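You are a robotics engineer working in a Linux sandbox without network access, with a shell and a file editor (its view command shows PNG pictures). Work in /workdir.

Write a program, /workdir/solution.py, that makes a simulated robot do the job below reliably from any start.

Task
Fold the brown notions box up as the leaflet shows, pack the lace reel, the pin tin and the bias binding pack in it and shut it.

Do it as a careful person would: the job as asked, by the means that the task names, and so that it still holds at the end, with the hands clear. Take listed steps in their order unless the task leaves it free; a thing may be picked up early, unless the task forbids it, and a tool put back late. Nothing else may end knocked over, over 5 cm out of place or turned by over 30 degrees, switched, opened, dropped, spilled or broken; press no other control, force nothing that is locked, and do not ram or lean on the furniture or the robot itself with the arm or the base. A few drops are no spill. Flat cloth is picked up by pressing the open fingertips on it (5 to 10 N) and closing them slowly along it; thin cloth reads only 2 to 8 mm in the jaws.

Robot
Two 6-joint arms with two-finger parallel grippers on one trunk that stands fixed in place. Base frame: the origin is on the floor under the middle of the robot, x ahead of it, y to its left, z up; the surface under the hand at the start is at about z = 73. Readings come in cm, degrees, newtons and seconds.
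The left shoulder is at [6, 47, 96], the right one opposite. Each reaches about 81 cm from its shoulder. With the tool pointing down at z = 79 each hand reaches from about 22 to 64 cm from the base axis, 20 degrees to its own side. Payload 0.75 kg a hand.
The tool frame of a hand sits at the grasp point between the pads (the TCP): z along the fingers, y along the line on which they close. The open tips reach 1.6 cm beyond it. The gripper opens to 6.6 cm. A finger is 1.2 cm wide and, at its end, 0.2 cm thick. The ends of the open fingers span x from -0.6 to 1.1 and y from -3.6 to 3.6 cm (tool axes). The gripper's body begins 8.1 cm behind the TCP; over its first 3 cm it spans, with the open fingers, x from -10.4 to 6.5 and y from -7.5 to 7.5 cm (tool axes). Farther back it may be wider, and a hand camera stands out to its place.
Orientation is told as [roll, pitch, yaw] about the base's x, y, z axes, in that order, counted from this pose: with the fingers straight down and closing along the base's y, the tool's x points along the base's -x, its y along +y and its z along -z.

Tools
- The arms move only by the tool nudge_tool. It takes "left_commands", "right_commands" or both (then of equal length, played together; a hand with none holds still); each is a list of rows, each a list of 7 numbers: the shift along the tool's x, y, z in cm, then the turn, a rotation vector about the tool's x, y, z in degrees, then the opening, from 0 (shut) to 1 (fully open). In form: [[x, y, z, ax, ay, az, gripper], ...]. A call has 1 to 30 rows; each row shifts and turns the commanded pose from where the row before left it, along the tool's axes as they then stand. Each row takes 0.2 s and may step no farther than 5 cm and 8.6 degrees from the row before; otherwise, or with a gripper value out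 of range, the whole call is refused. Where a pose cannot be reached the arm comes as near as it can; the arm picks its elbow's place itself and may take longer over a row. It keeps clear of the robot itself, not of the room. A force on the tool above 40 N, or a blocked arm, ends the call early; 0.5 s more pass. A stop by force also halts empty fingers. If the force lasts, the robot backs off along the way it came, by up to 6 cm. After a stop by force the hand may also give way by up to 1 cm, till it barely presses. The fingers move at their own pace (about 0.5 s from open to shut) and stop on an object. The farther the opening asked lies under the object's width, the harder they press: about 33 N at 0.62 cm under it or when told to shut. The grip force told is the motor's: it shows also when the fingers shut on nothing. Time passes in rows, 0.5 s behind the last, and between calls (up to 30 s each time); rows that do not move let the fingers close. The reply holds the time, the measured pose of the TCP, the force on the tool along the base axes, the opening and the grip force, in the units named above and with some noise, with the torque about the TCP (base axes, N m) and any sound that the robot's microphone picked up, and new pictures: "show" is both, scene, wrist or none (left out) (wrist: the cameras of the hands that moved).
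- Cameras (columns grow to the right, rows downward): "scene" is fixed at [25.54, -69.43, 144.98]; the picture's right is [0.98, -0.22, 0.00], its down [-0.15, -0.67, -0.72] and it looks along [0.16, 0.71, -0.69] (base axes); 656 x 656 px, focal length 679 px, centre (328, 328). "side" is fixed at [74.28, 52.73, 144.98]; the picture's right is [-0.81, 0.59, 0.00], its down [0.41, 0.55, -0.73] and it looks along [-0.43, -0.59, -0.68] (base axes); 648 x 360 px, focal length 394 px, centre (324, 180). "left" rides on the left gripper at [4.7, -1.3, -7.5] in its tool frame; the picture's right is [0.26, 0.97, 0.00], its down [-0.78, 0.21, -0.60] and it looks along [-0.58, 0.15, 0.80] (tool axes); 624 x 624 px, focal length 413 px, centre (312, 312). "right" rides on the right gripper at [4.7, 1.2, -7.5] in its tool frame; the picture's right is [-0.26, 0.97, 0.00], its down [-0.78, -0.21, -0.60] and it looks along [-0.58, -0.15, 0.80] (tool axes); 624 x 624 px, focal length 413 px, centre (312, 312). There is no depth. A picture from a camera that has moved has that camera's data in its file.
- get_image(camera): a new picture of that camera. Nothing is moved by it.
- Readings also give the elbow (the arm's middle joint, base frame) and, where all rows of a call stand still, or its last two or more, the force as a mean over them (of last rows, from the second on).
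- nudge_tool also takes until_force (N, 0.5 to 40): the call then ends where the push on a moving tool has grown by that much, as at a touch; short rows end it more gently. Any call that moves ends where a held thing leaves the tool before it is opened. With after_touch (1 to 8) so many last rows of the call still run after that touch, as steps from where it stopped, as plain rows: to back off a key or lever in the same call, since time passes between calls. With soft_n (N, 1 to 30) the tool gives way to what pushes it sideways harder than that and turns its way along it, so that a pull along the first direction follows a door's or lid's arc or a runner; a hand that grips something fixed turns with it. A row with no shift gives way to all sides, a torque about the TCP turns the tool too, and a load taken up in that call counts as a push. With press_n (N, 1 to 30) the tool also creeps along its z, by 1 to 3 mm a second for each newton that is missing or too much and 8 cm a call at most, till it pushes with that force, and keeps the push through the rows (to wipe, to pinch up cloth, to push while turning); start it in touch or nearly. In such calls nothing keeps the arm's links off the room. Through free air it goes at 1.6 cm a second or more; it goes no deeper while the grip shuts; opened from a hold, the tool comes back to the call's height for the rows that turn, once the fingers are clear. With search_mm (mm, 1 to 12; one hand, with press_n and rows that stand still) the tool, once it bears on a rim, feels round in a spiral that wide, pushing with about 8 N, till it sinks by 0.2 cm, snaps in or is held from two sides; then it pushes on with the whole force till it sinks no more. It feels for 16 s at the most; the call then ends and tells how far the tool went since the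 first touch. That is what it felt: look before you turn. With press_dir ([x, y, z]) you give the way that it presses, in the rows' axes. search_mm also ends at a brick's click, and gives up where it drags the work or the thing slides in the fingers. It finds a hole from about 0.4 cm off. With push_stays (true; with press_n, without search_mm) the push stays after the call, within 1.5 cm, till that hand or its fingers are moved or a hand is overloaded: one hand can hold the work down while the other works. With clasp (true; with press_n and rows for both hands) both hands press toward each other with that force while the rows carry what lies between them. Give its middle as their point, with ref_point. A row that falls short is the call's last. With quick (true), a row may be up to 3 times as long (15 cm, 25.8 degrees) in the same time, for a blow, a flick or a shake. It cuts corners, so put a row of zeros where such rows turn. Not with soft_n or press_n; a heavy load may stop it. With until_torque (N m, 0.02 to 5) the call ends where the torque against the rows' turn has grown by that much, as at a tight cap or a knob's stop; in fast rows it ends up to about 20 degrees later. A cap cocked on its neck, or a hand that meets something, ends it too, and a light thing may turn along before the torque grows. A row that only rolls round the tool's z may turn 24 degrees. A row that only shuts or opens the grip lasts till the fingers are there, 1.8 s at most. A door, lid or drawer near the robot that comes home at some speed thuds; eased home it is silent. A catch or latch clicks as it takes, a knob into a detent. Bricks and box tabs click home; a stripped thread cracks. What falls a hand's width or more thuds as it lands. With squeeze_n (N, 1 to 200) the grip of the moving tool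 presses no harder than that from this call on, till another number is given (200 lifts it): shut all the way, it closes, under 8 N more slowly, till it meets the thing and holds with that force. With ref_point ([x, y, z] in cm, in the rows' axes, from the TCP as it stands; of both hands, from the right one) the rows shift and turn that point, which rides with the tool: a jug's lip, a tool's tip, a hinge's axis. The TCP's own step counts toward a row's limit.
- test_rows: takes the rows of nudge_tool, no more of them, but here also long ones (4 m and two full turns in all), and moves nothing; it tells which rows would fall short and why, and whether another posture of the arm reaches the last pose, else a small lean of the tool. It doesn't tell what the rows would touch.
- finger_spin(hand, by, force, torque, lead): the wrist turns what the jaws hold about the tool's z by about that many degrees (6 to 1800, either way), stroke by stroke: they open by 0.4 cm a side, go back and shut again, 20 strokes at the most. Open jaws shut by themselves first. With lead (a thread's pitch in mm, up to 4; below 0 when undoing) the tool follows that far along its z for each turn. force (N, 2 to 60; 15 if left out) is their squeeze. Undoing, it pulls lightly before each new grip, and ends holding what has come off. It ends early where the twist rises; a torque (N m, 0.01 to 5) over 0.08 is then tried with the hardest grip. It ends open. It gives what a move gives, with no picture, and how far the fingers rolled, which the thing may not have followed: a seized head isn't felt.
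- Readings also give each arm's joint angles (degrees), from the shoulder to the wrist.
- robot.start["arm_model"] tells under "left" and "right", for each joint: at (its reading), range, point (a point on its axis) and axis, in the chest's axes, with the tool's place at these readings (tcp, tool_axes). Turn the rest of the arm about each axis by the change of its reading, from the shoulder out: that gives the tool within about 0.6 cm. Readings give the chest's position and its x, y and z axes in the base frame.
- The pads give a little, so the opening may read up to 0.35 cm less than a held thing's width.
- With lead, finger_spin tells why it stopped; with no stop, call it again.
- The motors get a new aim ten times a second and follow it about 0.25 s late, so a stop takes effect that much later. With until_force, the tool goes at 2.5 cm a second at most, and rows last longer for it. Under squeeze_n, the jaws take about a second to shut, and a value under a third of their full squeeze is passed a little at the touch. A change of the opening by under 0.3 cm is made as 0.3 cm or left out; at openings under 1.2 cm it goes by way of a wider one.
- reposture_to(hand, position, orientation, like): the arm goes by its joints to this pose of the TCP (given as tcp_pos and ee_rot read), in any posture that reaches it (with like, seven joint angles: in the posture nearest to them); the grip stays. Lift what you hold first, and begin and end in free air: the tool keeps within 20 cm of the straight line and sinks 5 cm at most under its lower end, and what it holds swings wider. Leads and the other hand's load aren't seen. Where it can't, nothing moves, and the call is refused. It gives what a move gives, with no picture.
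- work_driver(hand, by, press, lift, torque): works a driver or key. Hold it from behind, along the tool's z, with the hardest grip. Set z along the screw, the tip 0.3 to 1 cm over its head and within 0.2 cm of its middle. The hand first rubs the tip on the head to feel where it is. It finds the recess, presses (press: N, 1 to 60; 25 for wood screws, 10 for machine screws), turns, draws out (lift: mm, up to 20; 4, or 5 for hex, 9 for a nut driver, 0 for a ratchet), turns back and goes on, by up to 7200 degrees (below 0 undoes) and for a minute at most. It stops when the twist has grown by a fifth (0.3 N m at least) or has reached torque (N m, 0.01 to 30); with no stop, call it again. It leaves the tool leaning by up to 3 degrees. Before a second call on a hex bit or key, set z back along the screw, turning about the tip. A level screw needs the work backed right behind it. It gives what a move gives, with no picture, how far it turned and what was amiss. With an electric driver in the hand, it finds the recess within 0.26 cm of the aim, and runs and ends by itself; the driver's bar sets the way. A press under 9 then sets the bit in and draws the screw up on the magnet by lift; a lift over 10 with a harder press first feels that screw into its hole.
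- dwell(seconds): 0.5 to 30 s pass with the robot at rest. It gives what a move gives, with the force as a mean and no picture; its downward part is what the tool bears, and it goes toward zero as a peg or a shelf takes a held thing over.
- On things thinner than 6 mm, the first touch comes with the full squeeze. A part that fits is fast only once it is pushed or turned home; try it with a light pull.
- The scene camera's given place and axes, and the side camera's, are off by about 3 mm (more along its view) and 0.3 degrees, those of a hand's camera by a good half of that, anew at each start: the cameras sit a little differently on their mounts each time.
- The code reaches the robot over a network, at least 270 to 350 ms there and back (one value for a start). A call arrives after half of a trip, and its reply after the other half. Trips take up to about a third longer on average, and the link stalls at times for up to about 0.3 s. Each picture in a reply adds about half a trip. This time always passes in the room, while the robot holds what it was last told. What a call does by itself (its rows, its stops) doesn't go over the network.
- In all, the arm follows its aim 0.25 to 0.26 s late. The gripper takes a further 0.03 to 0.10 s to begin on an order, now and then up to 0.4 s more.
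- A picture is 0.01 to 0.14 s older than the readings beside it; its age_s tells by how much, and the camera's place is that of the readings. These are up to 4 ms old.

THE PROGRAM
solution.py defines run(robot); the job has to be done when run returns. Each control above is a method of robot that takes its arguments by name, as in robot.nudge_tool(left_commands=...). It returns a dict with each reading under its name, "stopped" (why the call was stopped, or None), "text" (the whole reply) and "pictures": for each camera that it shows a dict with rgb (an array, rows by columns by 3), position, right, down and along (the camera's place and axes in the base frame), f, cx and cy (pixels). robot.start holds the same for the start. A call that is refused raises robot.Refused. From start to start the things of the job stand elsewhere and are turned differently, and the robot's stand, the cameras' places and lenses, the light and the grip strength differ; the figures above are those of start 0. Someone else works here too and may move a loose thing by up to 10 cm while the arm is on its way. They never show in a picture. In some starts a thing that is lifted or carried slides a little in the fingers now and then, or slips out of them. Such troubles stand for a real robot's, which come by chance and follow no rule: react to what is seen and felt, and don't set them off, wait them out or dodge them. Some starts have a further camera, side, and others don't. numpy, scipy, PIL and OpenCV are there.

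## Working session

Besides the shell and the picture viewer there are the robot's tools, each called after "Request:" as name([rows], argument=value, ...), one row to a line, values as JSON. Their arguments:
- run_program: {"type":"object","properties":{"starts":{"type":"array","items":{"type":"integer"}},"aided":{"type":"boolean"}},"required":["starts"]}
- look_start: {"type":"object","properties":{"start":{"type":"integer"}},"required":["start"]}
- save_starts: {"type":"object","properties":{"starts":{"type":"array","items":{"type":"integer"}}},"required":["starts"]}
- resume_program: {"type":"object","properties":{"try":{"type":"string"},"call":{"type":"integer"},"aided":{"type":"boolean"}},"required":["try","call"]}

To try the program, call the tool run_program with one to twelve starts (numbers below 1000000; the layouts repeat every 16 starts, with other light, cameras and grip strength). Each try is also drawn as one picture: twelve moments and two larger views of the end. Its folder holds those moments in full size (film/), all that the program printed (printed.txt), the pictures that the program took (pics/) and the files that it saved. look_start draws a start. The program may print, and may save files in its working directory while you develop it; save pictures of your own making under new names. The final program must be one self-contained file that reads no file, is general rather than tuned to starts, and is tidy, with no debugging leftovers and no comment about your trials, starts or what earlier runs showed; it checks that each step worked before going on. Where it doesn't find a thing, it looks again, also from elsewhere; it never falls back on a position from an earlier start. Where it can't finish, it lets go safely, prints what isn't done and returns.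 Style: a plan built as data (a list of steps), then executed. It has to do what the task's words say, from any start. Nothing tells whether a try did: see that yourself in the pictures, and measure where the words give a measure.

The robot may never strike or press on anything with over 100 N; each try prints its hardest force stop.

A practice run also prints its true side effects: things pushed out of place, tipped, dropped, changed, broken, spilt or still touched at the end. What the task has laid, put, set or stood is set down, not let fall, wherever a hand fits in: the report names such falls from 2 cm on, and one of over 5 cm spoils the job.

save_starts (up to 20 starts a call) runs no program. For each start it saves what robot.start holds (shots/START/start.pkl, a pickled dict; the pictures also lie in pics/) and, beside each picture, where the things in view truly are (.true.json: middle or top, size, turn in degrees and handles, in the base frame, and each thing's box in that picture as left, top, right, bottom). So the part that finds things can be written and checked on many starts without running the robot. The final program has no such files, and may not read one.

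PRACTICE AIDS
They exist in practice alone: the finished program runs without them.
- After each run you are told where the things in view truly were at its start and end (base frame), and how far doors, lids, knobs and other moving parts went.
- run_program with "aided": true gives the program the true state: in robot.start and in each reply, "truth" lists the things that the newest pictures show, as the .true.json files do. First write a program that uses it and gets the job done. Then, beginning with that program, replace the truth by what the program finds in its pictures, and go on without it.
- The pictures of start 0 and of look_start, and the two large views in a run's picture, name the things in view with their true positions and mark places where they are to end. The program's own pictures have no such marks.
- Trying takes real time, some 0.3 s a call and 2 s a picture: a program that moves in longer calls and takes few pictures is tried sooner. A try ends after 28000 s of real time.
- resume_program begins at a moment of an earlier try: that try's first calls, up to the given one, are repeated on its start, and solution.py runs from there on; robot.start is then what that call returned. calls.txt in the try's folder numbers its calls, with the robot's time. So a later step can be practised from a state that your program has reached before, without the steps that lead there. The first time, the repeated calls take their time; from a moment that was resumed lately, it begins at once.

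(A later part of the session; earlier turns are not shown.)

```bash
cd /workdir; cat dev/h1.py dev/box.py dev/ops.py
```

```text
def lean(h,p,t,roll=0):
    d=unit(np.r_[(np.asarray(p)-shoulder(h))[:2],0]); z=d*np.sin(np.radians(t))+[0,0,-np.cos(np.radians(t))]
    return frame(z,np.cross([0,0,1],d))@Rz(roll)
def tip(p,R,w=0,sg=0): return (np.asarray(p)-R@[0,sg*w/2,1.6],R,w)
def cs(a): return np.cos(np.radians(a)),np.sin(np.radians(a))
UP=np.array([0,0,1.])
def hinge_tool(e,phi,lam,sg): return rv(np.cross(e,UP)*phi)@frame(-UP,sg*e)@Ry(lam)
def push(F,R): return wrench((np.asarray(F,float),R@[0,0,1.6]))
TABLE=73.
# name: parent, hinge point (u,v), outward direction, length
PANELS={'LS':('F',(-8.65,0),(-1,0),4.8),'RS':('F',(8.65,0),(1,0),4.8),
 'LF':('LS',(-8.65,-6.57),(0,-1),6.),'RF':('RS',(8.65,-6.57),(0,-1),6.),'LB':('LS',(-8.65,6.57),(0,1),5.4),'RB':('RS',(8.65,6.57),(0,1),5.4),
 'FW':('F',(0,-6.9),(0,-1),4.8),'WT':('FW',(0,-11.7),(0,-1),.71),'IW':('WT',(0,-12.41),(0,-1),4.7),
 'BW':('F',(0,6.9),(0,1),4.8),'LID':('BW',(0,11.7),(0,1),12.8),'LW':('LID',(-8.2,19.3),(-1,0),4.),'RW':('LID',(8.2,19.3),(1,0),4.),'FL':('LID',(0,24.5),(0,1),3.9)}
class Box:
    def __init__(s,pose,ang=None): s.pose=np.array(pose,float); s.ang={k:0. for k in PANELS}|(ang or {})
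    def but(s,**ang): return Box(s.pose,s.ang|ang)
    def T(s,k):
        if k=='F': return Rz(s.pose[2]),np.array([*s.pose[:2],TABLE+.15])
        par,o,e,_=PANELS[k]; R,p=s.T(par); o=np.array([*o,0.]); Q=rv(np.cross([*e,0],UP)*s.ang[k]); return R@Q,p+R@(o-Q@o)
    def pt(s,k,u,v,z=0): R,p=s.T(k); return p+R@[u,v,z]
    def hinge(s,k):
        par,o,e,_=PANELS[k]; R,p=s.T(par); return p+R@[*o,0],R@[*e,0],R[:,2]
DBG=0; IN=.4; PN=20; SQ=12; NS=2; FA=6
HOME={h:np.array([30,33*SIDE[h],97.]) for h in SIDE}
def ok(h,ways,far=59.2):
    for w in ways:
        if np.linalg.norm(w[0]-TOOL*w[1][:,2]-shoulder(h))>far: return False
        q=ik(h,w[0],w[1])
        if q is None or (q<LO+3).any() or (q>HI-3).any(): return False
    return True
def corner(R,down): d=R[:,0]@down; return .6*np.clip(d/.05,-1,1)
def at(p,R,w=0,f=0,F=None,g=None,down=-UP,xc=None):
    r=R@[corner(R,down) if xc is None else xc,f*w/2,1.6]
    return (p-r,R,w if g is None else g,np.zeros(6) if F is None else wrench((np.asarray(F,float),r)))
class Ex(Rob):
    def __init__(s,robot,st,pose,ang=None,hands=SIDE):
        Rob.__init__(s,robot,st,np.array(pose,float)); s.b=Box(pose,ang)
        for h in hands: s.anchor(h)
    def see(s,cam='scene',tag=''):
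        t=s.look(cam,tag); s.b.pose=np.array(s.box,float)
        for k,v in SHORT.items():
            if k in t: s.b.ang[v]=t[k]['now']
    def peek(s,cam,tag=''): show(s,cam,tag)
    def travel(s,h,w,z=85):
        a=s.arm[h]; p,R=a.want(); q=np.array(w[0]); q[2]=max(q[2],z)
        if p[2]<z-.5: s.go(**{h:[(np.r_[p[:2],z],R)]},step=3,log=0)
        s.go(**{h:[(q,w[1],w[2])]},joint=True,step=4,turn=7,log=0,squeeze_n=200)
        if q[2]>w[0][2]+.01: s.go(**{h:[w[:3]]},log=0)
    def home(s,h): s.travel(h,(HOME[h],lean(h,HOME[h],0),6.6))
    def hold(s,h,p,F=16,lam=None):
        for l in range(20,55,5) if lam is None else [lam]:
            R=lean(h,p,l)
            if ok(h,[at(p,R),at(p+11*UP,R)],58): break
        s.travel(h,at(p+3*UP,R)); s.go(**{h:[at(p+UP,R),at(p,R),at(p,R,F=F*UP)]},step=1)
    def unhold(s,h):
        p,R=s.arm[h].want(); s.go(**{h:[(p,R),(p+3*UP,R)]},log=0)
    def pick_lean(s,h,k,t,phis,rs=(0,6)):
        O,e,n=s.b.hinge(k); ax=np.cross(e,n); O=O+t*ax
        sg=1 if (frame(-UP,e)[:,0]@(shoulder(h)-O))>0 else -1
        for lam in range(0,45,5):
            for l in(-lam,lam):
                W=[(O+r*(rv(ax*max(phi,0))@n)+(3*e if phi<=0 else 0),hinge_tool(e,phi,l,sg)) for phi in phis for r in rs]
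                if ok(h,W,58): print('  lean',k,h,l,sg); return l,sg
        raise RuntimeError('no lean '+k)
    def pinch(s,h,k,t,lam,sg,th0=0,th1=42,L=None,W=6.6):
        O,e,n=s.b.hinge(k); O=O+t*np.cross(e,n)+.15*n; L=L or PANELS[k][3]; A=s.arm[h]; G=lambda *W,**kw:s.go(**{h:list(W)},log=0,**kw)
        def P(phi,w,x,z,f,g=None,F=0):
            R=hinge_tool(e,phi,lam,sg); return at(O+x*e+z*UP,R,w,f*sg,g=g,F=F*e,down=-UP if phi<0 else hinge_tool(e,phi,0,sg)[:,2])
        def tips():
            p,R=s.true(h); w=s.rd[h+'_width']; return np.array([((x:=p+R@[corner(R,-UP),f*sg*w/2,1.6]-O)@e,x[2]) for f in(-1,1)])
        def say(tag): print('  ',tag,tips().round(2).tolist(),s.rd[h+'_ft_force'],s.rd[h+'_width'],s.rd[h+'_gripper_force'])
        def press(F,*W,**kw): G(*W,press_n=F,press_dir=[float(x) for x in W[len(W)//2][1].T@-UP],push_stays=True,**kw)
        X=L*cs(th0)[0]
        if th0==0:
            s.travel(h,P(1,W,X+.45-W,1.5,-1)); G(P(1,W,X+.45-W,.3,-1),step=.6); A.frozen=True
            press(5,*[P(1,W,X+.45-W,.3,-1)]*5); z0=tips()[0,1]; say('inner')
            f=-4.5; press(3,*[P(f,W,X+.45,.1,1)]*6); say('touch'); z1=tips()[1,1]
            press(3,*[P(f,W-.4,X-.2,.1,1)]*4); say('slid')
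            for i in range(5):
                (_,zi),(_,zo)=tips(); d=np.degrees((zi-z0-max(0,zo-z1-.04))/W)
                if i and zi<z0+.01 and zo<z1+.07: break
                f+=d+(.15 if zi>z0 else 0); press(16,*[P(f,W-.4,X-.1,.1,1)]*5); say('level')
            x,z=X-IN-(W-.6),.1-(W-.6)*cs(f)[1]
            press(PN,*[P(f,W-.6,x,z,-1,W-1.1,FA)]*4,squeeze_n=SQ); say('squeezed')
        else:
            f=max(-1,np.degrees((L*cs(th0)[1]-1.1)/W)); x,z=X+.45-W,.3
            s.travel(h,P(f,W,x,2.5,-1)); G(P(f,W,x,z,-1),step=.6); A.frozen=True
            press(15,*[P(f,W,x,z,-1)]*6); press(15,*[P(f,W-.6,x,z,-1,W-1.2,FA)]*4,squeeze_n=SQ); say('squeezed')
        w=s.rd[h+'_width']+.1; a=w-X; wd=lambda th:np.hypot(a+L*cs(th)[0],L*cs(th)[1])-.1
        ch=lambda th:f+np.degrees(np.arctan2(L*cs(th)[1],a+L*cs(th)[0])-np.arctan2(L*cs(th0)[1],w))
        for ts in np.split(np.linspace(th0,th1,17)[1:],NS):
            press(PN,*[P(ch(th),wd(th),x,z+.2*cs(ch(th))[1],-1,wd(ts[-1])-.6,FA) for th in ts]); say('roll'); s.peek(h)
        w=s.rd[h+'_width']; f=ch(th1); A.frozen=False
        G(P(f,w,x,z+.2,-1,w-.5),*[P(f,w+.5,x,z+.2,-1)]*2,P(f,w+.5,x,z+1.5,-1),P(f,6.6,-1,z+2.5,-1),P(0,6.6,-1,5.5,-1)); s.anchor(h); s.see(h,'pinched')
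    def grab(s,h,k,t,lam,sg,th0,deep=3,L=None,O=None):
        H,e,n=s.b.hinge(k); e=unit(e*[1,1,0]); n=UP; O=(H if O is None else O)+t*np.cross(e,n); L=L or PANELS[k][3]; R=hinge_tool(e,0,lam,sg)
        E=lambda th:(L*cs(th)[0]+.15*cs(th)[1],L*cs(th)[1]-.15*cs(th)[0])
        d=min(deep,E(th0)[1]-.3)
        def P(th,w=None,g=None):
            x,z=E(th); ww=d/np.tan(np.radians(th))+.3/cs(th)[1]; ww=min(ww,x+.2)
            return at(O+e*(x-ww/2)+n*(z-d),R,g=w if w is not None else ww-.3 if ww>1.6 else 0)
        G=lambda *W,**kw:s.go(**{h:list(W)},**kw); p=P(th0,6.6)
        s.travel(h,(p[0]+(d+1)*UP,*p[1:]),z=min(85,p[0][2]+d+1) if np.linalg.norm(s.arm[h].want()[0]-p[0])<8 else 85)
        G(p,log=0); G(*[P(th) for th in np.linspace(th0,90,9)],P(90),P(90),squeeze_n=30)
        return O,e,L-d
    def roll(s,h,O,e,r,lam,sg,phi,g=0,**kw):
        def P(f): R=hinge_tool(e,f,lam,sg); z=hinge_tool(e,f,0,sg)[:,2]; return at(O-r*z,R,g=g,down=z)
        s.go(**{h:[P(f) for f in phi]},**kw)
    def letgo(s,h,up=4):
        p,R=s.arm[h].want(); s.go(**{h:[(p,R,2),(p,R,3),(p,R,4.5),(p,R,6),(p,R,6.6),(p+up*UP,R,6.6)]},log=0)
    def wall(s,h,k,t,top=50):
        lam,sg=s.pick_lean(h,k,t,(-3,20,35,top))
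        s.pinch(h,k,t,lam,sg); assert s.b.ang[k]>5
        s.pinch(h,k,t,lam,sg,s.b.ang[k],66)
        O,e,r=s.grab(h,k,t,lam,sg,s.b.ang[k],2.4); s.peek(h,'grab2')
        s.roll(h,O,e,r,lam,sg,np.linspace(0,top,6),squeeze_n=200); s.peek(h,'over')
        s.roll(h,O,e,r,lam,sg,np.linspace(top,0,6),log=0); s.letgo(h); s.see(h,'done')
    def drag(s,h,goal):
        for i in range(3):
            d=np.r_[goal[:2]-s.b.pose[:2],0]; a=goal[2]-s.b.pose[2]
            if np.linalg.norm(d)<.7 and abs(a)<2.5: break
            p=s.b.pt('F',0,0,.15); R=lean(h,p,15); Q=Rz(a)@R; F=12*UP
            s.travel(h,at(p+2*UP,R,6.6),z=78); u=-.5*12*unit(d)
            s.go(**{h:[at(p+UP,R,6.6),at(p,R,6.6),at(p,R,6.6,F=F),at(p,R,6.6,F=F+u),at(p+d,Q,6.6,F=F+u),at(p+d,Q,6.6,F=F),at(p+d,Q,6.6),at(p+d+3*UP,Q,6.6)]},step=1,log=0); s.see(h,'drag')
    def ear(s,h,k,top=152):
        side=PANELS[k][0]; su=PANELS[side][2][0]; ev=PANELS[k][2][1]
        def P(f,g=0,z=0,th=86):
            R,_=s.b.but(**{side:90 if su>0 else 86,k:f}).T(k); p=s.b.but(**{side:th,k:f}).pt(k,su*(8.65+2.7),ev*(6.57+4.3))
            return at(p+z*UP,frame(-su*R[:,0],sg*R[:,2]),g=g,xc=0)
        best=None
        for sg in(1,-1):
            Q=[ik(h,*P(f)[:2]) for f in range(0,top+1,8)]
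            if any(q is None for q in Q): raise RuntimeError('ear far')
            Q=np.array(Q)
            if np.abs(np.diff(Q[:,5])).max()<90 and np.abs(Q[:,5]).max()<170:
                sc=P(0)[1][:,0]@s.b.hinge(k)[1]
                if best is None or sc>best[0]: best=(sc,sg)
        sg=best[1]; print('  ear',k,best); G=lambda *W,**kw:s.go(**{h:list(W)},**kw)
        s.travel(h,P(0,4.5,4),z=83); G(P(0,4.5),*[P(0)]*4,step=1.5,log=0); s.peek(h,'held')
        G(*[P(f) for f in np.linspace(0,top,23)],turn=7.2); s.peek(h,'turned')
        G(*[P(f,th=85) for f in np.linspace(top,92,9)],*[P(92,2.5,th=85)]*3,P(92,2.5,4,th=85),turn=7.2,log=0); s.see(h,'done')
    def move(s,h,p,yaw,q,yaw2=None,w=4):
        def RR(p,y):
            d=np.r_[cs(y),0]; sg=1 if frame(-UP,d)[:,0]@(shoulder(h)-p)>0 else -1
            for lam in range(0,-50,-5):
                R=frame(-UP,sg*d)@Ry(lam)
                if ok(h,[at(p,R),at(p+9*UP,R)],58): return R
        R=RR(p,yaw); R2=RR(q,yaw if yaw2 is None else yaw2); G=lambda *W,**kw:s.go(**{h:list(W)},**kw)
        s.travel(h,at(p+3*UP,R,g=6.6)); G(at(p,R,g=6.6),step=1); G(*[at(p,R)]*7,at(p+7*UP,R),squeeze_n=10)
        G(at(q+7*UP,R2),at(q+UP,R2),at(q,R2),at(q,R2),*[at(q,R2,g=w+1)]*3,at(q+7*UP,R2,g=w+1)); s.peek(h)
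    def front(s,h):
        lam,sg=s.pick_lean(h,'IW',0,(-3,20,42,56))
        s.pinch(h,'IW',0,lam,sg,th1=46); assert s.b.ang['IW']>3
        s.pinch(h,'IW',0,lam,sg,s.b.ang['IW'],66); O=s.b.pt('WT',0,-12.1)
        rel=s.b.ang['IW']+s.b.ang['WT']
        O,e,r=s.grab(h,'IW',0,lam,sg,rel,2.,L=5,O=O); s.peek(h,'grab2')
        s.roll(h,O,e,r,lam,sg,np.linspace(0,54,6),squeeze_n=200); s.peek(h,'over')
        def P(f,rel):
            b=s.b.but(FW=f,WT=rel/2,IW=rel/2); z=hinge_tool(e,f+rel-90,0,sg)[:,2]
            return at(b.pt('IW',0,-12.1-r),hinge_tool(e,f+rel-90,lam2,sg),g=0,down=z)
        for lam2 in(0,-5,5,-10,10,-15,15,-20,20,-25,25,-30,30):
            if ok(h,[P(90,50)],58.5): break
        print('  lam2',lam2); G=lambda *W,**kw:s.go(**{h:list(W)},**kw)
        G(P(5,125),P(15,105),P(30,85),P(45,70),P(60,60),step=1); s.peek(h,'carry')
        G(P(75,54),P(90,50),step=1); s.peek(h,'carry')
        G(P(75,58),P(60,68),P(50,75),step=1,log=0); s.letgo(h); s.see(h,'done')
    def tuck(s,h):
        O,e,n=s.b.hinge('FW'); sg=1 if (frame(-UP,-e)[:,0]@(shoulder(h)-O))>0 else -1
        def T(f,tilt,w=6.6,out=0,back=0,g=None,hT=3.7):
            R=hinge_tool(-e,-tilt,0,sg); p=s.b.but(FW=f).pt('FW',0,-6.9-hT,-.15-out)
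            return at(p-back*R[:,2],R,w,-sg,g=g,xc=0)
        def P(f,rel,wt=5,r=3.3,g=None):
            b=s.b.but(FW=f,WT=wt,IW=rel-wt); d=b.pt('IW',0,-12.41-r,-.15)-b.pt('FW',0,-6.9-3.7,-.15)
            tilt=min(0,-np.degrees(np.arctan2(d[2],-d@e))); R=hinge_tool(-e,-tilt,0,sg)
            return T(f,tilt,d@R[:,1]*sg,g=g,hT=3.7+min(0,d[2]))
        f=s.b.ang['FW']; G=lambda *W,**kw:s.go(**{h:list(W)},**kw)
        s.travel(h,T(f,-25,out=1.5,back=7),z=86); G(T(f,-25,out=1.5),T(60,-30),T(75,-42),T(86,-52),step=1); s.peek(h,'t1')
        G(T(86,-52,5.6),T(86,-52,4.6),P(86,75),P(86,90),P(86,100),step=.7,squeeze_n=200); s.peek(h,'t2')
        G(P(86,115),P(87,130,10),step=.7); s.peek(h,'t3')
        G(P(88,140,20),P(88,150,30),P(89,160,45),step=.5); s.peek(h,'t4')
        G(*[P(90,180,90,r=2.4,g=0)]*6,step=.7); s.peek(h,'t5')
        p,R=s.arm[h].want(); G(*[(p,R,3)]*3,(p+5*UP,R,3),log=0); s.see(h,'done')
    def shift(s,d):
        W={}
        for h in SIDE:
            p,R=s.arm[h].want(); r=R@[corner(R,-UP),0,1.6]; u=-.5*14*unit(d); F=lambda f:wrench((f,r))
            W[h]=[(p,R,0,F(14*UP)),(p,R,0,F(14*UP+u)),(p+d,R,0,F(14*UP+u)),(p+d,R,0,F(16*UP))]
        s.go(**W,step=.7); s.see('right','shifted')
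    def regain(s,h,F):
        a=s.arm[h]; p,R=a.want(); s.anchor(h,p+1.5*UP,R)
    def crush(s,h,k,t,F=14,r=4.2):
        O,e,n=s.b.hinge(k); O=O+t*np.cross(e,n); lam,sg=s.pick_lean(h,k,t,(-1,0,1)); R=hinge_tool(e,0,lam,sg)
        def P(th,out=0,F=0,z=0):
            c,sn=cs(th); N=e*sn-n*c; return at(O+r*(e*c+n*sn)+N*(.15+out)+z*UP,R,F=F*N)
        G=lambda *W,**kw:s.go(**{h:list(W)},**kw); th=s.b.ang[k]
        s.travel(h,P(th,1.3,z=3),z=83); G(P(th,1.3),*[P(f,.3,3) for f in(90,105,120,135)],step=1,log=0)
        G(*[P(142,.1,4)]*8,press_n=F,press_dir=[float(x) for x in R.T@(-.8*UP-.6*e)]); s.peek(h,'crush')
        G(*[P(f,1,0) for f in(135,120,105,90,80)],P(75,2),P(75,2,z=3),step=1,log=0); s.anchor(h); s.see(h,'done')
```

```bash
cd /workdir; for f in back e26 e27 e29 e30 e40 e39 e38; do echo "#### $f"; cat dev/$f.py; done; cat runs/074_start9/printed.txt | tail -40
```

```text
#### back
def wallgrip(s,u=0,lam=0,g=0,up=0,b=None):
    b=b or s.b; Q,c=b.T('F'); p=c+Q@[u,-6.55,4.8-2.6]
    R=frame(-UP,Q[:,1])
    if R[:,0]@(shoulder('right')-p)<0: R=R@Rz(180)
    return at(p+up*UP,R@Ry(lam),g=g,xc=0)
def seize(s):
    s.travel('right',wallgrip(s,g=4,up=4),z=84); s.go(right=[wallgrip(s,g=4),*[wallgrip(s)]*4],step=1.5)
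def shove(s,pose):
    b=Box(pose,s.b.ang); w=wallgrip(s,b=b); s.go(right=[wallgrip(s,up=.1),wallgrip(s,b=b,up=.1),w,(*w[:3],wrench((8*UP,0*UP)))],step=1.5); s.b=b; s.see()
def flatten(s,h,k,F=10,r=3.2):
    O,e,n=s.b.hinge(k); lam,sg=s.pick_lean(h,k,0,(-1,0,1)); R=hinge_tool(e,0,lam,sg)
    def P(th,out=0,F=0,z=0):
        c,sn=cs(th); N=e*sn-n*c; return at(O+r*(e*c+n*sn)+N*(.15+out)+z*UP,R,F=F*N)
    G=lambda *W,**kw:s.go(**{h:list(W)},**kw); th=s.b.ang[k]
    s.travel(h,P(th,1.5,z=3),z=83); G(P(th,1.5),*[P(f,.3,3) for f in(90,105,120,135,150,165)],P(176,0,F),P(176,0,F),step=1,log=0); s.peek(h,'crush')
    G(*[P(f,.3,0) for f in(165,150,135,120,105,90)],P(80,1.5),P(80,1.5,z=3),step=1,log=0); s.see(h,'done')
def hold_right(s):
    a=s.arm['right']; a.g=0
def slant(s,sv,lam,roll=0):
    Q=Rz(s.b.pose[2]); c,sn=cs(lam); z=Q@[0,sv*sn,-c]
    return frame(z,np.cross(UP,Q@[0,sv,0]))@Rz(roll)
def raise_back(s):
    O,e,n=s.b.hinge('FW'); O=O-.15*UP; ax=np.cross(e,UP)
    p,R=wallgrip(s)[:2]
    def tl(t): Q=rv(-ax*t); return (O+Q@(p-O),Q@R,0)
    RL=slant(s,-1,55); B=s.b.but()
    def L(bw,lid=0,r=10.5,out=0,F=0):
        b=B.but(BW=bw,LID=lid); Q,_=b.T('LID'); return at(b.pt('LID',0,11.7+r,-.15-out),RL,g=3,xc=-.6,F=-F*Q[:,2])
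    w=L(10); s.travel('left',(w[0]+10*Rz(B.pose[2])[:,1],*w[1:]))
    s.go(right=[tl(t) for t in(5,10,15)]); s.peek('scene','tilt')
    s.go(left=[w,L(25),L(30)],right=[tl(15),tl(15),tl(10)]); s.peek('scene','under')
    s.go(left=[L(35),L(40),L(45)],right=[tl(5),tl(0),(*tl(0),wrench((8*UP,0*UP)))])
    s.go(left=[L(55,F=1),L(65,F=1),L(75,F=1),L(85,F=1.5),L(90,F=2),L(90,10,F=2)]); s.peek('left','up'); s.peek('scene')
    s.go(left=[L(f) for f in(80,70,60,50,40)]+[L(40,out=2)]); s.see('scene','rest')
def ear_sweep(s,h,k,R,th0,top=172,r=3.6,z=3.2):
    su=PANELS[PANELS[k][0]][2][0]; ev=PANELS[k][2][1]; B=s.b.but()
    def P(f,out=0,up=0,F=0):
        b=B.but(**{k:f}); Q,_=b.T(k); N=-Q[:,2]; n=R.T@N
        sup=abs(n[0])*.75+abs(n[1])*1.0
        return at(b.pt(k,su*(8.65+z),ev*(6.57+r),-.15-sup-out)+up*UP,R,xc=0,F=F*N)
    G=lambda *W,**kw:s.go(**{h:list(W)},**kw)
    s.travel(h,P(th0,1,4),z=84); G(P(th0,1),*[P(f,F=1.5) for f in np.linspace(th0,top,8)],step=1.5); s.peek(h,'swept')
    G(*[P(f,.3) for f in np.linspace(top,90,6)],P(85,1),P(85,1,4),step=1.5,log=0); s.see(h,'done')
def shut(s):
    B=s.b.but(); RL=slant(s,-1,50); RR=slant(s,1,63); V=Rz(B.pose[2])[:,1]
    def L(bw,lid=0,r=10.5,out=0,F=0,fw=0,R=RL):
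        b=s.b.but(BW=bw,LID=lid); Q,_=b.T('LID'); return at(b.pt('LID',0,11.7+r,-.15-out),R,g=4,xc=.6*np.clip((R[:,0]@Q[:,2])/.2,-1,1),F=-F*Q[:,2]+fw*V)
    def Rt(v,z,F=0): return at(s.b.pt('F',0,v,z),RR,g=4,xc=-.6,F=-F*V)
    p,R=s.arm['right'].want(); s.go(right=[(p,R,3),(p,R,3),(p+5*UP,R,3)],log=0)
    def S(v,up=0,F=0): return at(s.b.pt('F',0,v,4.85+up),RR,g=4,xc=.6,F=F*UP)
    s.travel('right',S(-5.4,3),z=83); s.go(right=[S(-5.4,.5),S(-5.4),S(-5.4,F=16)],step=1)
    bw=s.b.ang['BW']
    s.go(left=[L(bw,out=1.5),*[L(f,F=1) for f in(55,65,75,85)],L(90,F=2),L(90,12,F=2),L(90,24,9,F=2)]); s.peek('scene','up')
    s.go(left=[L(90,36,8,F=2),L(90,45,7.5,F=2),L(90,56,7,F=2)]); s.peek('scene','56')
    s.go(right=[S(-5.4),S(-5.6,.6),S(-8,.8)]); s.see('scene','released')
    s.go(left=[L(90,62,7,F=2),L(90,68,7,F=2)]); s.peek('right','68')
    s.go(left=[L(90,73,7,F=6)]); s.see('right','landed')
    s.go(right=[Rt(-6.8,6.6,0),Rt(-5.9,6.6,3),Rt(-5.5,6.6,5)],step=.5); s.peek('right','pushed')
    s.go(left=[L(90,77,7,F=8)],step=1); s.peek('right','in'); s.peek('scene')
    s.go(right=[Rt(-8,7),Rt(-12,10)],step=1); s.peek('right','free')
    s.go(left=[L(90,85,8,F=6),L(90,90,9,F=8)],step=1); s.peek('right','down')
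    s.go(left=[L(90,90,9,F=20)]*2); s.peek('right','pressed')
    s.go(left=[L(90,90,9),L(90,90,9,out=4),L(90,90,9,out=8)]); s.see('right','off'); s.see('scene')
def ear_sweep(s,h,k,R,th0,top=172,r=3.6,z=3.2):
    su=PANELS[PANELS[k][0]][2][0]; ev=PANELS[k][2][1]; B=s.b.but()
    def P(f,out=0,up=0,F=0):
        b=B.but(**{k:f}); Q,_=b.T(k); N=-Q[:,2]; n=R.T@N
        sup=abs(n[0])*.75+abs(n[1])*1.0
        return at(b.pt(k,su*(8.65+z),ev*(6.57+r),-.15-sup-out)+up*UP,R,xc=0,F=F*N)
    G=lambda *W,**kw:s.go(**{h:list(W)},**kw)
    s.travel(h,P(th0,1,4),z=84); G(P(th0,1),*[P(f,F=1.5) for f in np.linspace(th0,top,8)],step=1.5); s.peek(h,'swept')
    G(*[P(f,.3) for f in np.linspace(top,90,6)],P(85,1),P(85,1,4),step=1.5,log=0); s.see(h,'done')
#### e26
def deep(s,h,lam=0,sg=-1):
    O,e,n=s.b.hinge('WT'); O=O+.15*n; A=s.arm[h]; G=lambda *W,**kw:s.go(**{h:list(W)},log=0,**kw)
    def P(phi,w,x,z,g=None,F=0):
        R=hinge_tool(e,phi,lam,sg); return at(O+x*e+z*UP,R,w,-sg,g=g,F=F*e,down=-UP if phi<0 else hinge_tool(e,phi,0,sg)[:,2])
    def tips():
        p,R=s.true(h); w=s.rd[h+'_width']; return np.array([((x:=p+R@[corner(R,-UP),f*sg*w/2,1.6]-O)@e,x[2]) for f in(-1,1)])
    def say(tag): print('  ',tag,tips().round(2).tolist(),s.rd[h+'_ft_force'],s.rd[h+'_width'],s.rd[h+'_gripper_force']); s.peek(h)
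    def press(F,*W,**kw): G(*W,press_n=F,press_dir=[float(x) for x in W[len(W)//2][1].T@-UP],push_stays=True,**kw)
    x=-.7
    s.travel(h,P(0,6.6,x,3.5),z=76); G(P(0,6.6,x,.3),step=1); A.frozen=True
    press(15,*[P(0,6.6,x,.3)]*5); say('planted')
    press(18,*[P(0,w,x,.3,F=4) for w in np.linspace(6,3,6)],squeeze_n=200); say('closing')
    press(20,*[P(0,w,x,.3,F=4) for w in np.linspace(2.6,1.7,3)]); say('closed')
    press(20,*[P(0,1.55,x,.3,g=1.25,F=6)]*4,squeeze_n=12); say('squeezed')
    for fs,w in(((3,6,9,12),1.4),((16,20,24,28),1.2),((32,36,40,44,48,52),1.)):
        press(20,*[P(f,w,x,.3+.2*cs(f)[1],g=0,F=6) for f in fs]); say('roll')
    press(20,*[P(52,.8,x+.3,.45,g=0,F=6)]*6,squeeze_n=200); say('full')
    press(15,*[P(f,.8,x+.3,.3+.2*cs(f)[1],g=0,F=4) for f in(45,38,31,24,17,10)]); say('back')
    A.frozen=False; G(*[P(10,3,-1.3,.6)]*3,P(10,5,-2,5)); s.anchor(h); s.see(h,'done')
def run(robot):
    b=Ex(robot,9,[38.7,-18.3,-1],dict(LS=82,RS=82,LF=80,RF=80,WT=1,IW=30),['right'])
    deep(b,'right')
#### e27
def tuck(s,h):
    O,e,n=s.b.hinge('FW'); sg=1 if (frame(-UP,-e)[:,0]@(shoulder(h)-O))>0 else -1
    G=lambda *W,**kw:s.go(**{h:list(W)},**kw); B=s.b.but()
    def lead(f,wt,iw,r,out=0): return B.but(FW=f,WT=wt,IW=iw).pt('IW',0,-12.41-r,-.15-out)
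    def A(f,wt,iw,r,out=0,up=0,F=0,D=0,tilt=42,w=3.6):
        R=hinge_tool(-e,tilt,0,sg); return at(lead(f,wt,iw,r,out)+up*UP,R,w,sg,xc=0,F=F*e+D*UP)
    def P(wt,iw,r,F,D,N,hT=3.3):
        b=B.but(FW=89); l=lead(89,wt,iw,r); hT=min(hT,l[2]-O[2]); t=b.pt('FW',0,-6.9-hT,-.15); d=l-t
        R=hinge_tool(-e,np.degrees(np.arctan2(d[2],-d@e)),0,sg); w=np.linalg.norm(d)
        return at(t,R,w,-sg,g=max(0,w-.12-N/53),xc=0,F=F*e+D*UP)
    def say(tag=''):
        s.see(h,tag); p,R=s.true(h); w=s.rd[h+'_width']+.12; o=[]
        for k,f,v in(('IW',sg,-12.41),('FW',-sg,-6.9)):
            Q,c=s.b.T(k); x=Q.T@(p+R@[0,f*w/2,1.6]-c); o+=[v-x[1],-x[2]-.15]
        print('      r,gap,hT,gap',np.array(o))
    def T(f,tilt,w=6.,out=0,back=0,hT=3.5,F=0):
        R=hinge_tool(-e,tilt,0,sg); p=B.but(FW=f).pt('FW',0,-6.9-hT,-.15-out)
        return at(p-back*R[:,2],R,w,-sg,xc=0,F=F*e)
    f=s.b.ang['FW']
    s.travel(h,T(f,35,out=1.2,back=6,hT=4.2),z=84); G(T(f,35,out=1.2,hT=4.2),T(60,38,hT=3.9,F=2),T(75,40,F=4),T(88,42,5,F=5),step=1); say()
    for wt,iw,r,F,D,N in((50,48,3,5,3,2),(60,58,3,5,6,3),(70,68,3,5,7,5),(78,77,3,5,7,6),(85,85,3.1,5,7,8),(90,90,3.3,5,7,10)):
        G(P(wt,iw,r,F,D,N),step=.4,turn=3); say(f'{wt} {iw}')
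    G(*[P(90,90,3.4,4,6,60)]*4); say('shut')
    p,R=s.arm[h].want(); G(*[(p,R,3)]*3,(p+5*UP,R,3),log=0); s.see(h,'done')
def carry(s,h,sg=-1):
    O,e,n=s.b.hinge('FW'); G=lambda *W,**kw:s.go(**{h:list(W)},**kw)
    def P(f,rel,g=0,up=0):
        b=s.b.but(FW=f,WT=rel/2,IW=rel/2); z=hinge_tool(e,f+rel-90,0,sg)[:,2]
        return at(b.pt('IW',0,-12.4-2.5)+up*UP,hinge_tool(e,f+rel-90,0,sg),g=g,down=z)
    s.travel(h,P(0,82,4,4),z=78); G(P(0,82,4),*[P(0,82)]*4)
    G(P(15,80),P(30,74),P(45,66),step=1,squeeze_n=200); s.peek(h,'carry')
    G(P(60,58),P(75,52),P(90,48),step=1); s.peek(h,'carry')
    G(P(75,58),P(60,70),P(47,80),step=1,log=0); s.letgo(h); s.see(h,'done')
def run(robot):
    b=Ex(robot,9,[38.8,-18.3,-1],dict(LS=82,RS=82,LF=80,RF=80,FW=0,WT=42,IW=40),['right'])
    carry(b,'right'); tuck(b,'right')
#### e29
def tuck(s,h):
    O,e,n=s.b.hinge('FW'); sg=1 if (frame(-UP,-e)[:,0]@(shoulder(h)-O))>0 else -1
    G=lambda *W,**kw:s.go(**{h:list(W)},**kw); B=s.b.but()
    def lead(f,wt,iw,r,out=0): return B.but(FW=f,WT=wt,IW=iw).pt('IW',0,-12.41-r,-.15-out)
    def A(f,wt,iw,r,out=0,up=0,F=0,D=0,tilt=42,w=3.6):
        R=hinge_tool(-e,tilt,0,sg); return at(lead(f,wt,iw,r,out)+up*UP,R,w,sg,xc=0,F=F*e+D*UP)
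    def P(wt,iw,r,F,D,N,hT=3.3):
        b=B.but(FW=88); l=lead(88,wt,iw,r); hT=min(hT,l[2]-O[2]); t=b.pt('FW',0,-6.9-hT,-.15); d=l-t
        R=hinge_tool(-e,np.degrees(np.arctan2(d[2],-d@e)),0,sg); w=np.linalg.norm(d)
        return at(t,R,w,-sg,g=max(0,w-.12-N/53),xc=0,F=F*e+D*UP)
    def say(tag=''):
        s.see(h,tag); p,R=s.true(h); w=s.rd[h+'_width']+.12; o=[]
        for k,f,v in(('IW',sg,-12.41),('FW',-sg,-6.9)):
            Q,c=s.b.T(k); x=Q.T@(p+R@[0,f*w/2,1.6]-c); o+=[v-x[1],-x[2]-.15]
        print('      r,gap,hT,gap',np.array(o),'left',s.rd['left_tcp_pos'],s.rd['left_ft_force'])
    def T(f,tilt,w=6.,out=0,back=0,hT=3.5,F=0):
        R=hinge_tool(-e,tilt,0,sg); p=B.but(FW=f).pt('FW',0,-6.9-hT,-.15-out)
        return at(p-back*R[:,2],R,w,-sg,xc=0,F=F*e)
    f,wt,iw=[s.b.ang[k] for k in('FW','WT','IW')]; K=dict(w=4.7,tilt=34); r=3.6
    s.travel(h,A(f,wt,iw,r,1.5,3,**K),z=84); G(A(f,wt,iw,r,1.5,**K),A(55,wt+2,iw+2,r,F=1,**K),A(70,wt+5,iw+5,r,F=2,D=2,**K),A(82,wt+8,iw+8,r,F=2,D=3,**K),step=1); say()
    for wt,iw,r,F,D,N in((58,56,3.6,2,3,2),(66,65,3.6,2,4,3),(74,74,3.6,3,5,5),(78,82,3.7,4,7,6)):
        G(P(wt,iw,r,F,D,N),step=.4,turn=3); say(f'{wt} {iw}')
    G(*[P(80,90+2*i,3.8+.04*i,4,10,60) for i in range(6)],squeeze_n=25); say('shut')
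    G(*[P(90,90,4,3,16,60)]*4,squeeze_n=200); say('down')
    p,R=s.arm[h].want(); G(*[(p,R,2.5)]*3,*[(p,R,6)]*3,(p+6*UP,R,6.6),log=0); s.see(h,'done')
def carry(s,h,sg=-1):
    O,e,n=s.b.hinge('FW'); G=lambda *W,**kw:s.go(**{h:list(W)},**kw)
    def P(f,rel,g=0,up=0):
        b=s.b.but(FW=f,WT=rel/2,IW=rel/2); z=hinge_tool(e,f+rel-90,0,sg)[:,2]
        return at(b.pt('IW',0,-12.4-2.5)+up*UP,hinge_tool(e,f+rel-90,0,sg),g=g,down=z)
    s.travel(h,P(0,82,4,4),z=78); G(P(0,82,4),*[P(0,82)]*4)
    G(P(15,80),P(30,74),P(45,66),step=1,squeeze_n=200); s.peek(h,'carry')
    G(P(60,58),P(75,52),P(90,48),step=1); s.peek(h,'carry')
    G(P(75,58),P(60,70),P(47,80),step=1,log=0); s.letgo(h); s.see(h,'done')
def run(robot):
    b=Ex(robot,9,[38.9,-18.3,-1],dict(LS=80,RS=80,LF=80,RF=80,FW=40,WT=42,IW=39),['right'])
    a=b.arm['left']; p,R=a.want(); a.g=0; a.aim=a.row(a.q,0,wrench((12*UP,R@[0,0,1.6])))[:2]
    tuck(b,'right')
#### e30
def run(robot):
    s=Ex(robot,9,[39.2,-18.0,0],dict(LS=88,RS=88,LF=90,RF=90,FW=90,WT=75,IW=104),['right']); h='right'
    G=lambda *W,**kw:s.go(**{h:list(W)},**kw)
    O,e,n=s.b.hinge('FW'); p=s.b.pt('WT',0,-11.7-.55,-.15); R=frame(-UP,np.cross(e,UP))
    if R[:,0]@(shoulder(h)-p)<0: R=R@Rz(180)
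    s.travel(h,at(p+2*UP,R,0,g=1.5),z=82); G(at(p+.3*UP,R,g=1.5)); s.arm[h].frozen=True
    for F in(8,14,20,25,30):
        r=G(*[at(p+.3*UP,R,g=1.5)]*6,press_n=F,push_stays=True); print({k:v for k,v in r.items() if k not in('text','truth','pictures') and not k.startswith(('left','right','chest'))}); s.peek(h,str(F))
    s.arm[h].frozen=False; G(at(p+4*UP,R,g=6.6)); s.anchor(h); s.see(h); s.home(h); s.see()
#### e40
def shut(s):
    V=Rz(s.b.pose[2])[:,1]; RR=slant(s,1,63); RO=-90
    def RL(t): return slant(s,-1,t,RO)
    if RL(0)[0,0]>0: RO=90
    sg=1 if RL(0)[:,1]@V>0 else -1
    print('roll',RO,sg,RL(0))
    def L(bw,lid=0,r=10.5,out=0,F=0,t=50,w=0):
        b=s.b.but(BW=bw,LID=lid); Q,_=b.T('LID'); return at(b.pt('LID',0,11.7+r,-.15-out),RL(t),w,sg,xc=0,F=-F*Q[:,2])
    def S(v,up=0,F=0): return at(s.b.pt('F',0,v,4.85+up),RR,g=4,xc=.6,F=F*UP)
    def T(lid,fl,r,t=0,F=0,sq=0):
        b=s.b.but(BW=90,LID=lid,FL=fl); p=b.pt('FL',0,24.5+r,-.15); R=RL(t); d=sg*R[:,1]; Q,_=b.T('LID')
        w=((b.pt('LID',0,20,-.15)-p)@Q[:,2])/(d@Q[:,2]); print('   w',round(w,2))
        return at(p,R,w,-sg,g=min(6.6,w-sq),xc=0,F=F*UP)
    def say(tag):
        s.see('right',tag); b=s.b; print('      tip',(Rz(-b.pose[2])@(b.pt('FL',0,28.4,-.15)-b.pt('F',0,0)))[1:])
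    p,R=s.arm['right'].want(); s.go(right=[(p,R,3),(p,R,3),(p+5*UP,R,3)],log=0)
    s.travel('right',S(-5.8,3),z=83); s.go(right=[S(-5.8,.5),S(-5.8),S(-5.8,F=16)],step=1)
    bw=39; w=L(bw,out=2.5); s.go(left=[w],joint=True)
    s.go(left=[*[L(f,F=1,out=.2) for f in(45,55,65,75,85)],L(90,F=2,out=.2),L(90,12,F=2,out=.2),L(90,24,F=2),L(90,36,F=2),L(90,48,F=2),L(90,58,F=2)]); s.peek('scene','58')
    s.go(right=[S(-5.8),S(-6,.6),S(-9,.6),S(-17,2)]); say('released')
    s.go(left=[L(90,58,F=2,w=w) for w in(2,4,5)]+[L(90,58,F=2,w=5,t=15)]); say('over')
    s.go(left=[T(59,58,3,F=2)],step=1); say('a')
    s.go(left=[T(61,72,3,F=2),T(64,88,2.7,F=3)],step=.5); say('b')
    s.go(left=[T(68,100,2.3,F=4,sq=.1)],step=.5); say('c')
    s.go(left=[T(71,106,2.,F=6,sq=.2)],step=.5); say('d')
    s.go(left=[T(76,101,1.45,F=8,sq=.2)],step=.5); say('e'); s.peek('scene')
    s.go(left=[L(90,77,6.5,F=5,t=t,w=6.6) for t in(0,10,20,30)]); say('rocked')
    s.go(left=[L(90,80,7.5,F=5,t=30,w=3),L(90,85,9,F=6,t=30),L(90,91,10.5,F=12,t=30)],step=1); say('down')
    s.go(left=[L(90,90,t=30),L(90,90,out=4,t=30),L(90,90,out=8,t=30)]); say('off'); s.see('scene')
def run(robot):
    s=Ex(robot,9,[39.4,4,0],dict(LS=89,RS=89,LF=90,RF=90,FW=89,WT=90,IW=89,LB=92,RB=88,LW=94,RW=93,FL=49,BW=39),['left','right'])
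    shut(s)
#### e39
def run(robot):
    s=Ex(robot,9,[40.7,0,-2],dict(LS=89,RS=89,LF=90,RF=90,FW=89,WT=90,IW=89,LB=79,RB=81,LW=94,RW=93,FL=89),['left'])
    a=s.arm['right']; a.g=0; w=wallgrip(s); s.anchor('right',w[0],w[1])
    s.letgo('left'); s.see('left')
    for k in('LB','RB'): ear_sweep(s,'left',k,slant(s,-1,20),79,176)
    s.home('left'); shove(s,[39,4,0])
    raise_back(s)
#### e38
def run(robot):
    s=Ex(robot,9,[40.7,0,-2]); out=[]
    RL=frame([0,-1,-.15],[1,0,0]); RL=RL if RL[2,0]<0 else RL@Rz(180)
    s.go(left=[(np.array([36,16,95.]),RL@Ry(25),6.6)],joint=True)
    for yaw,g in((90,3),(0,3),(0,0),(-90,3)):
        R=Rz(yaw)@frame(-UP,[1,0,0])
        try: s.go(right=[(np.array([36,-10,88.]),R,g)]*4,joint=True)
        except Exception as e: print(e); continue
        c=s.pic('left'); p,Q=s.true('left'); p0,Q0=fk('left',qfuse('left',s.rd)); D=Q@Q0.T
        out.append((c['rgb'],p+D@(np.array(c['position'])-p0),D@np.column_stack([c['right'],c['down'],c['along']]),c['f'],s.true('right')))
    pickle.dump(out,open('g.pkl','wb'))
roll -90 1 [[-1.  0.  0.]
 [ 0.  1.  0.]
 [ 0.  0. -1.]]
#7 t=782 r e=[0.07 0.09 0.15] er=[ 0.6  0.5 -0.3] F=[-1. -1. 22.] w=4.06 g=0.8
#8 t=788 l e=[-0.11  0.12 -0.18] er=[ 0.2  0.1 -0.2] F=[-0.  1. -6.] w=0.0 g=23.6
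#9 t=792 l e=[-0.27  0.2  -0.41] er=[ 0.5  0.4 -0.2] F=[-7.  8.  5.] w=0.0 g=23.0
   58 [10] [39.4, 4.0, 73.2] 0.0 0 LS=90 RS=90 LB=92 FW=90 WT=94 IW=85 BW=91 LID=60 LW=94 RW=93 FL=49
#11 t=795 r e=[-0.1  -0.12 -0.23] er=[-0.1 -0.1  0.1] F=[ 7.  4. -8.] w=4.03 g=0.1
   released [12] [39.4, 3.7, 73.1] 0.0 0 LS=90 RS=90 LB=92 FW=89 WT=94 IW=85 BW=90 LID=59 LW=94 RW=93 FL=49
      tip [-7.91 10.25]
#13 t=798 l e=[-0.26 -0.05 -0.29] er=[-0.   0.1  0. ] F=[-9. 12. -0.] w=5.02 g=0.5
   over [14] [39.4, 1.7, 73.1] 0.0 0 LS=90 RS=90 LB=91 FW=89 WT=94 IW=85 BW=90 LID=58 LW=94 RW=93 FL=48
      tip [-7.81 10.47]
   w 5.08
Traceback (most recent call last):
  File "solution.py", line 487, in run
    shut(s)
    ~~~~^^^
  File "solution.py", line 477, in shut
    s.go(left=[T(59,58,3,F=2)],step=1); say('a')
    ~~~~^^^^^^^^^^^^^^^^^^^^^^^^^^^^^^
  File "solution.py", line 147, in go
    a=s.arm[h]; rows[h].append(a.row(q1+(q2-q1)*k/n if joint else a.solve(p+(p2-p)*k/n,R@rv(d*k/n)),g,w1+(w2-w1)*k/n))
                                                                  ~~~~~~~^^^^^^^^^^^^^^^^^^^^^^^^^^
  File "solution.py", line 116, in solve
    if q is None or (q<LO+1).any() or (q>HI-1).any() or q[2]<20: raise RuntimeError(f'unreachable {a.h} {p} {q}')
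                                                                 ^^^^^^^^^^^^^^^^^^^^^^^^^^^^^^^^^^^^^^^^^^^^^^^^
RuntimeError: unreachable left [39.4  -2.57 84.91] [-56.03  66.29  19.36  -0.    94.35 -56.03]
```

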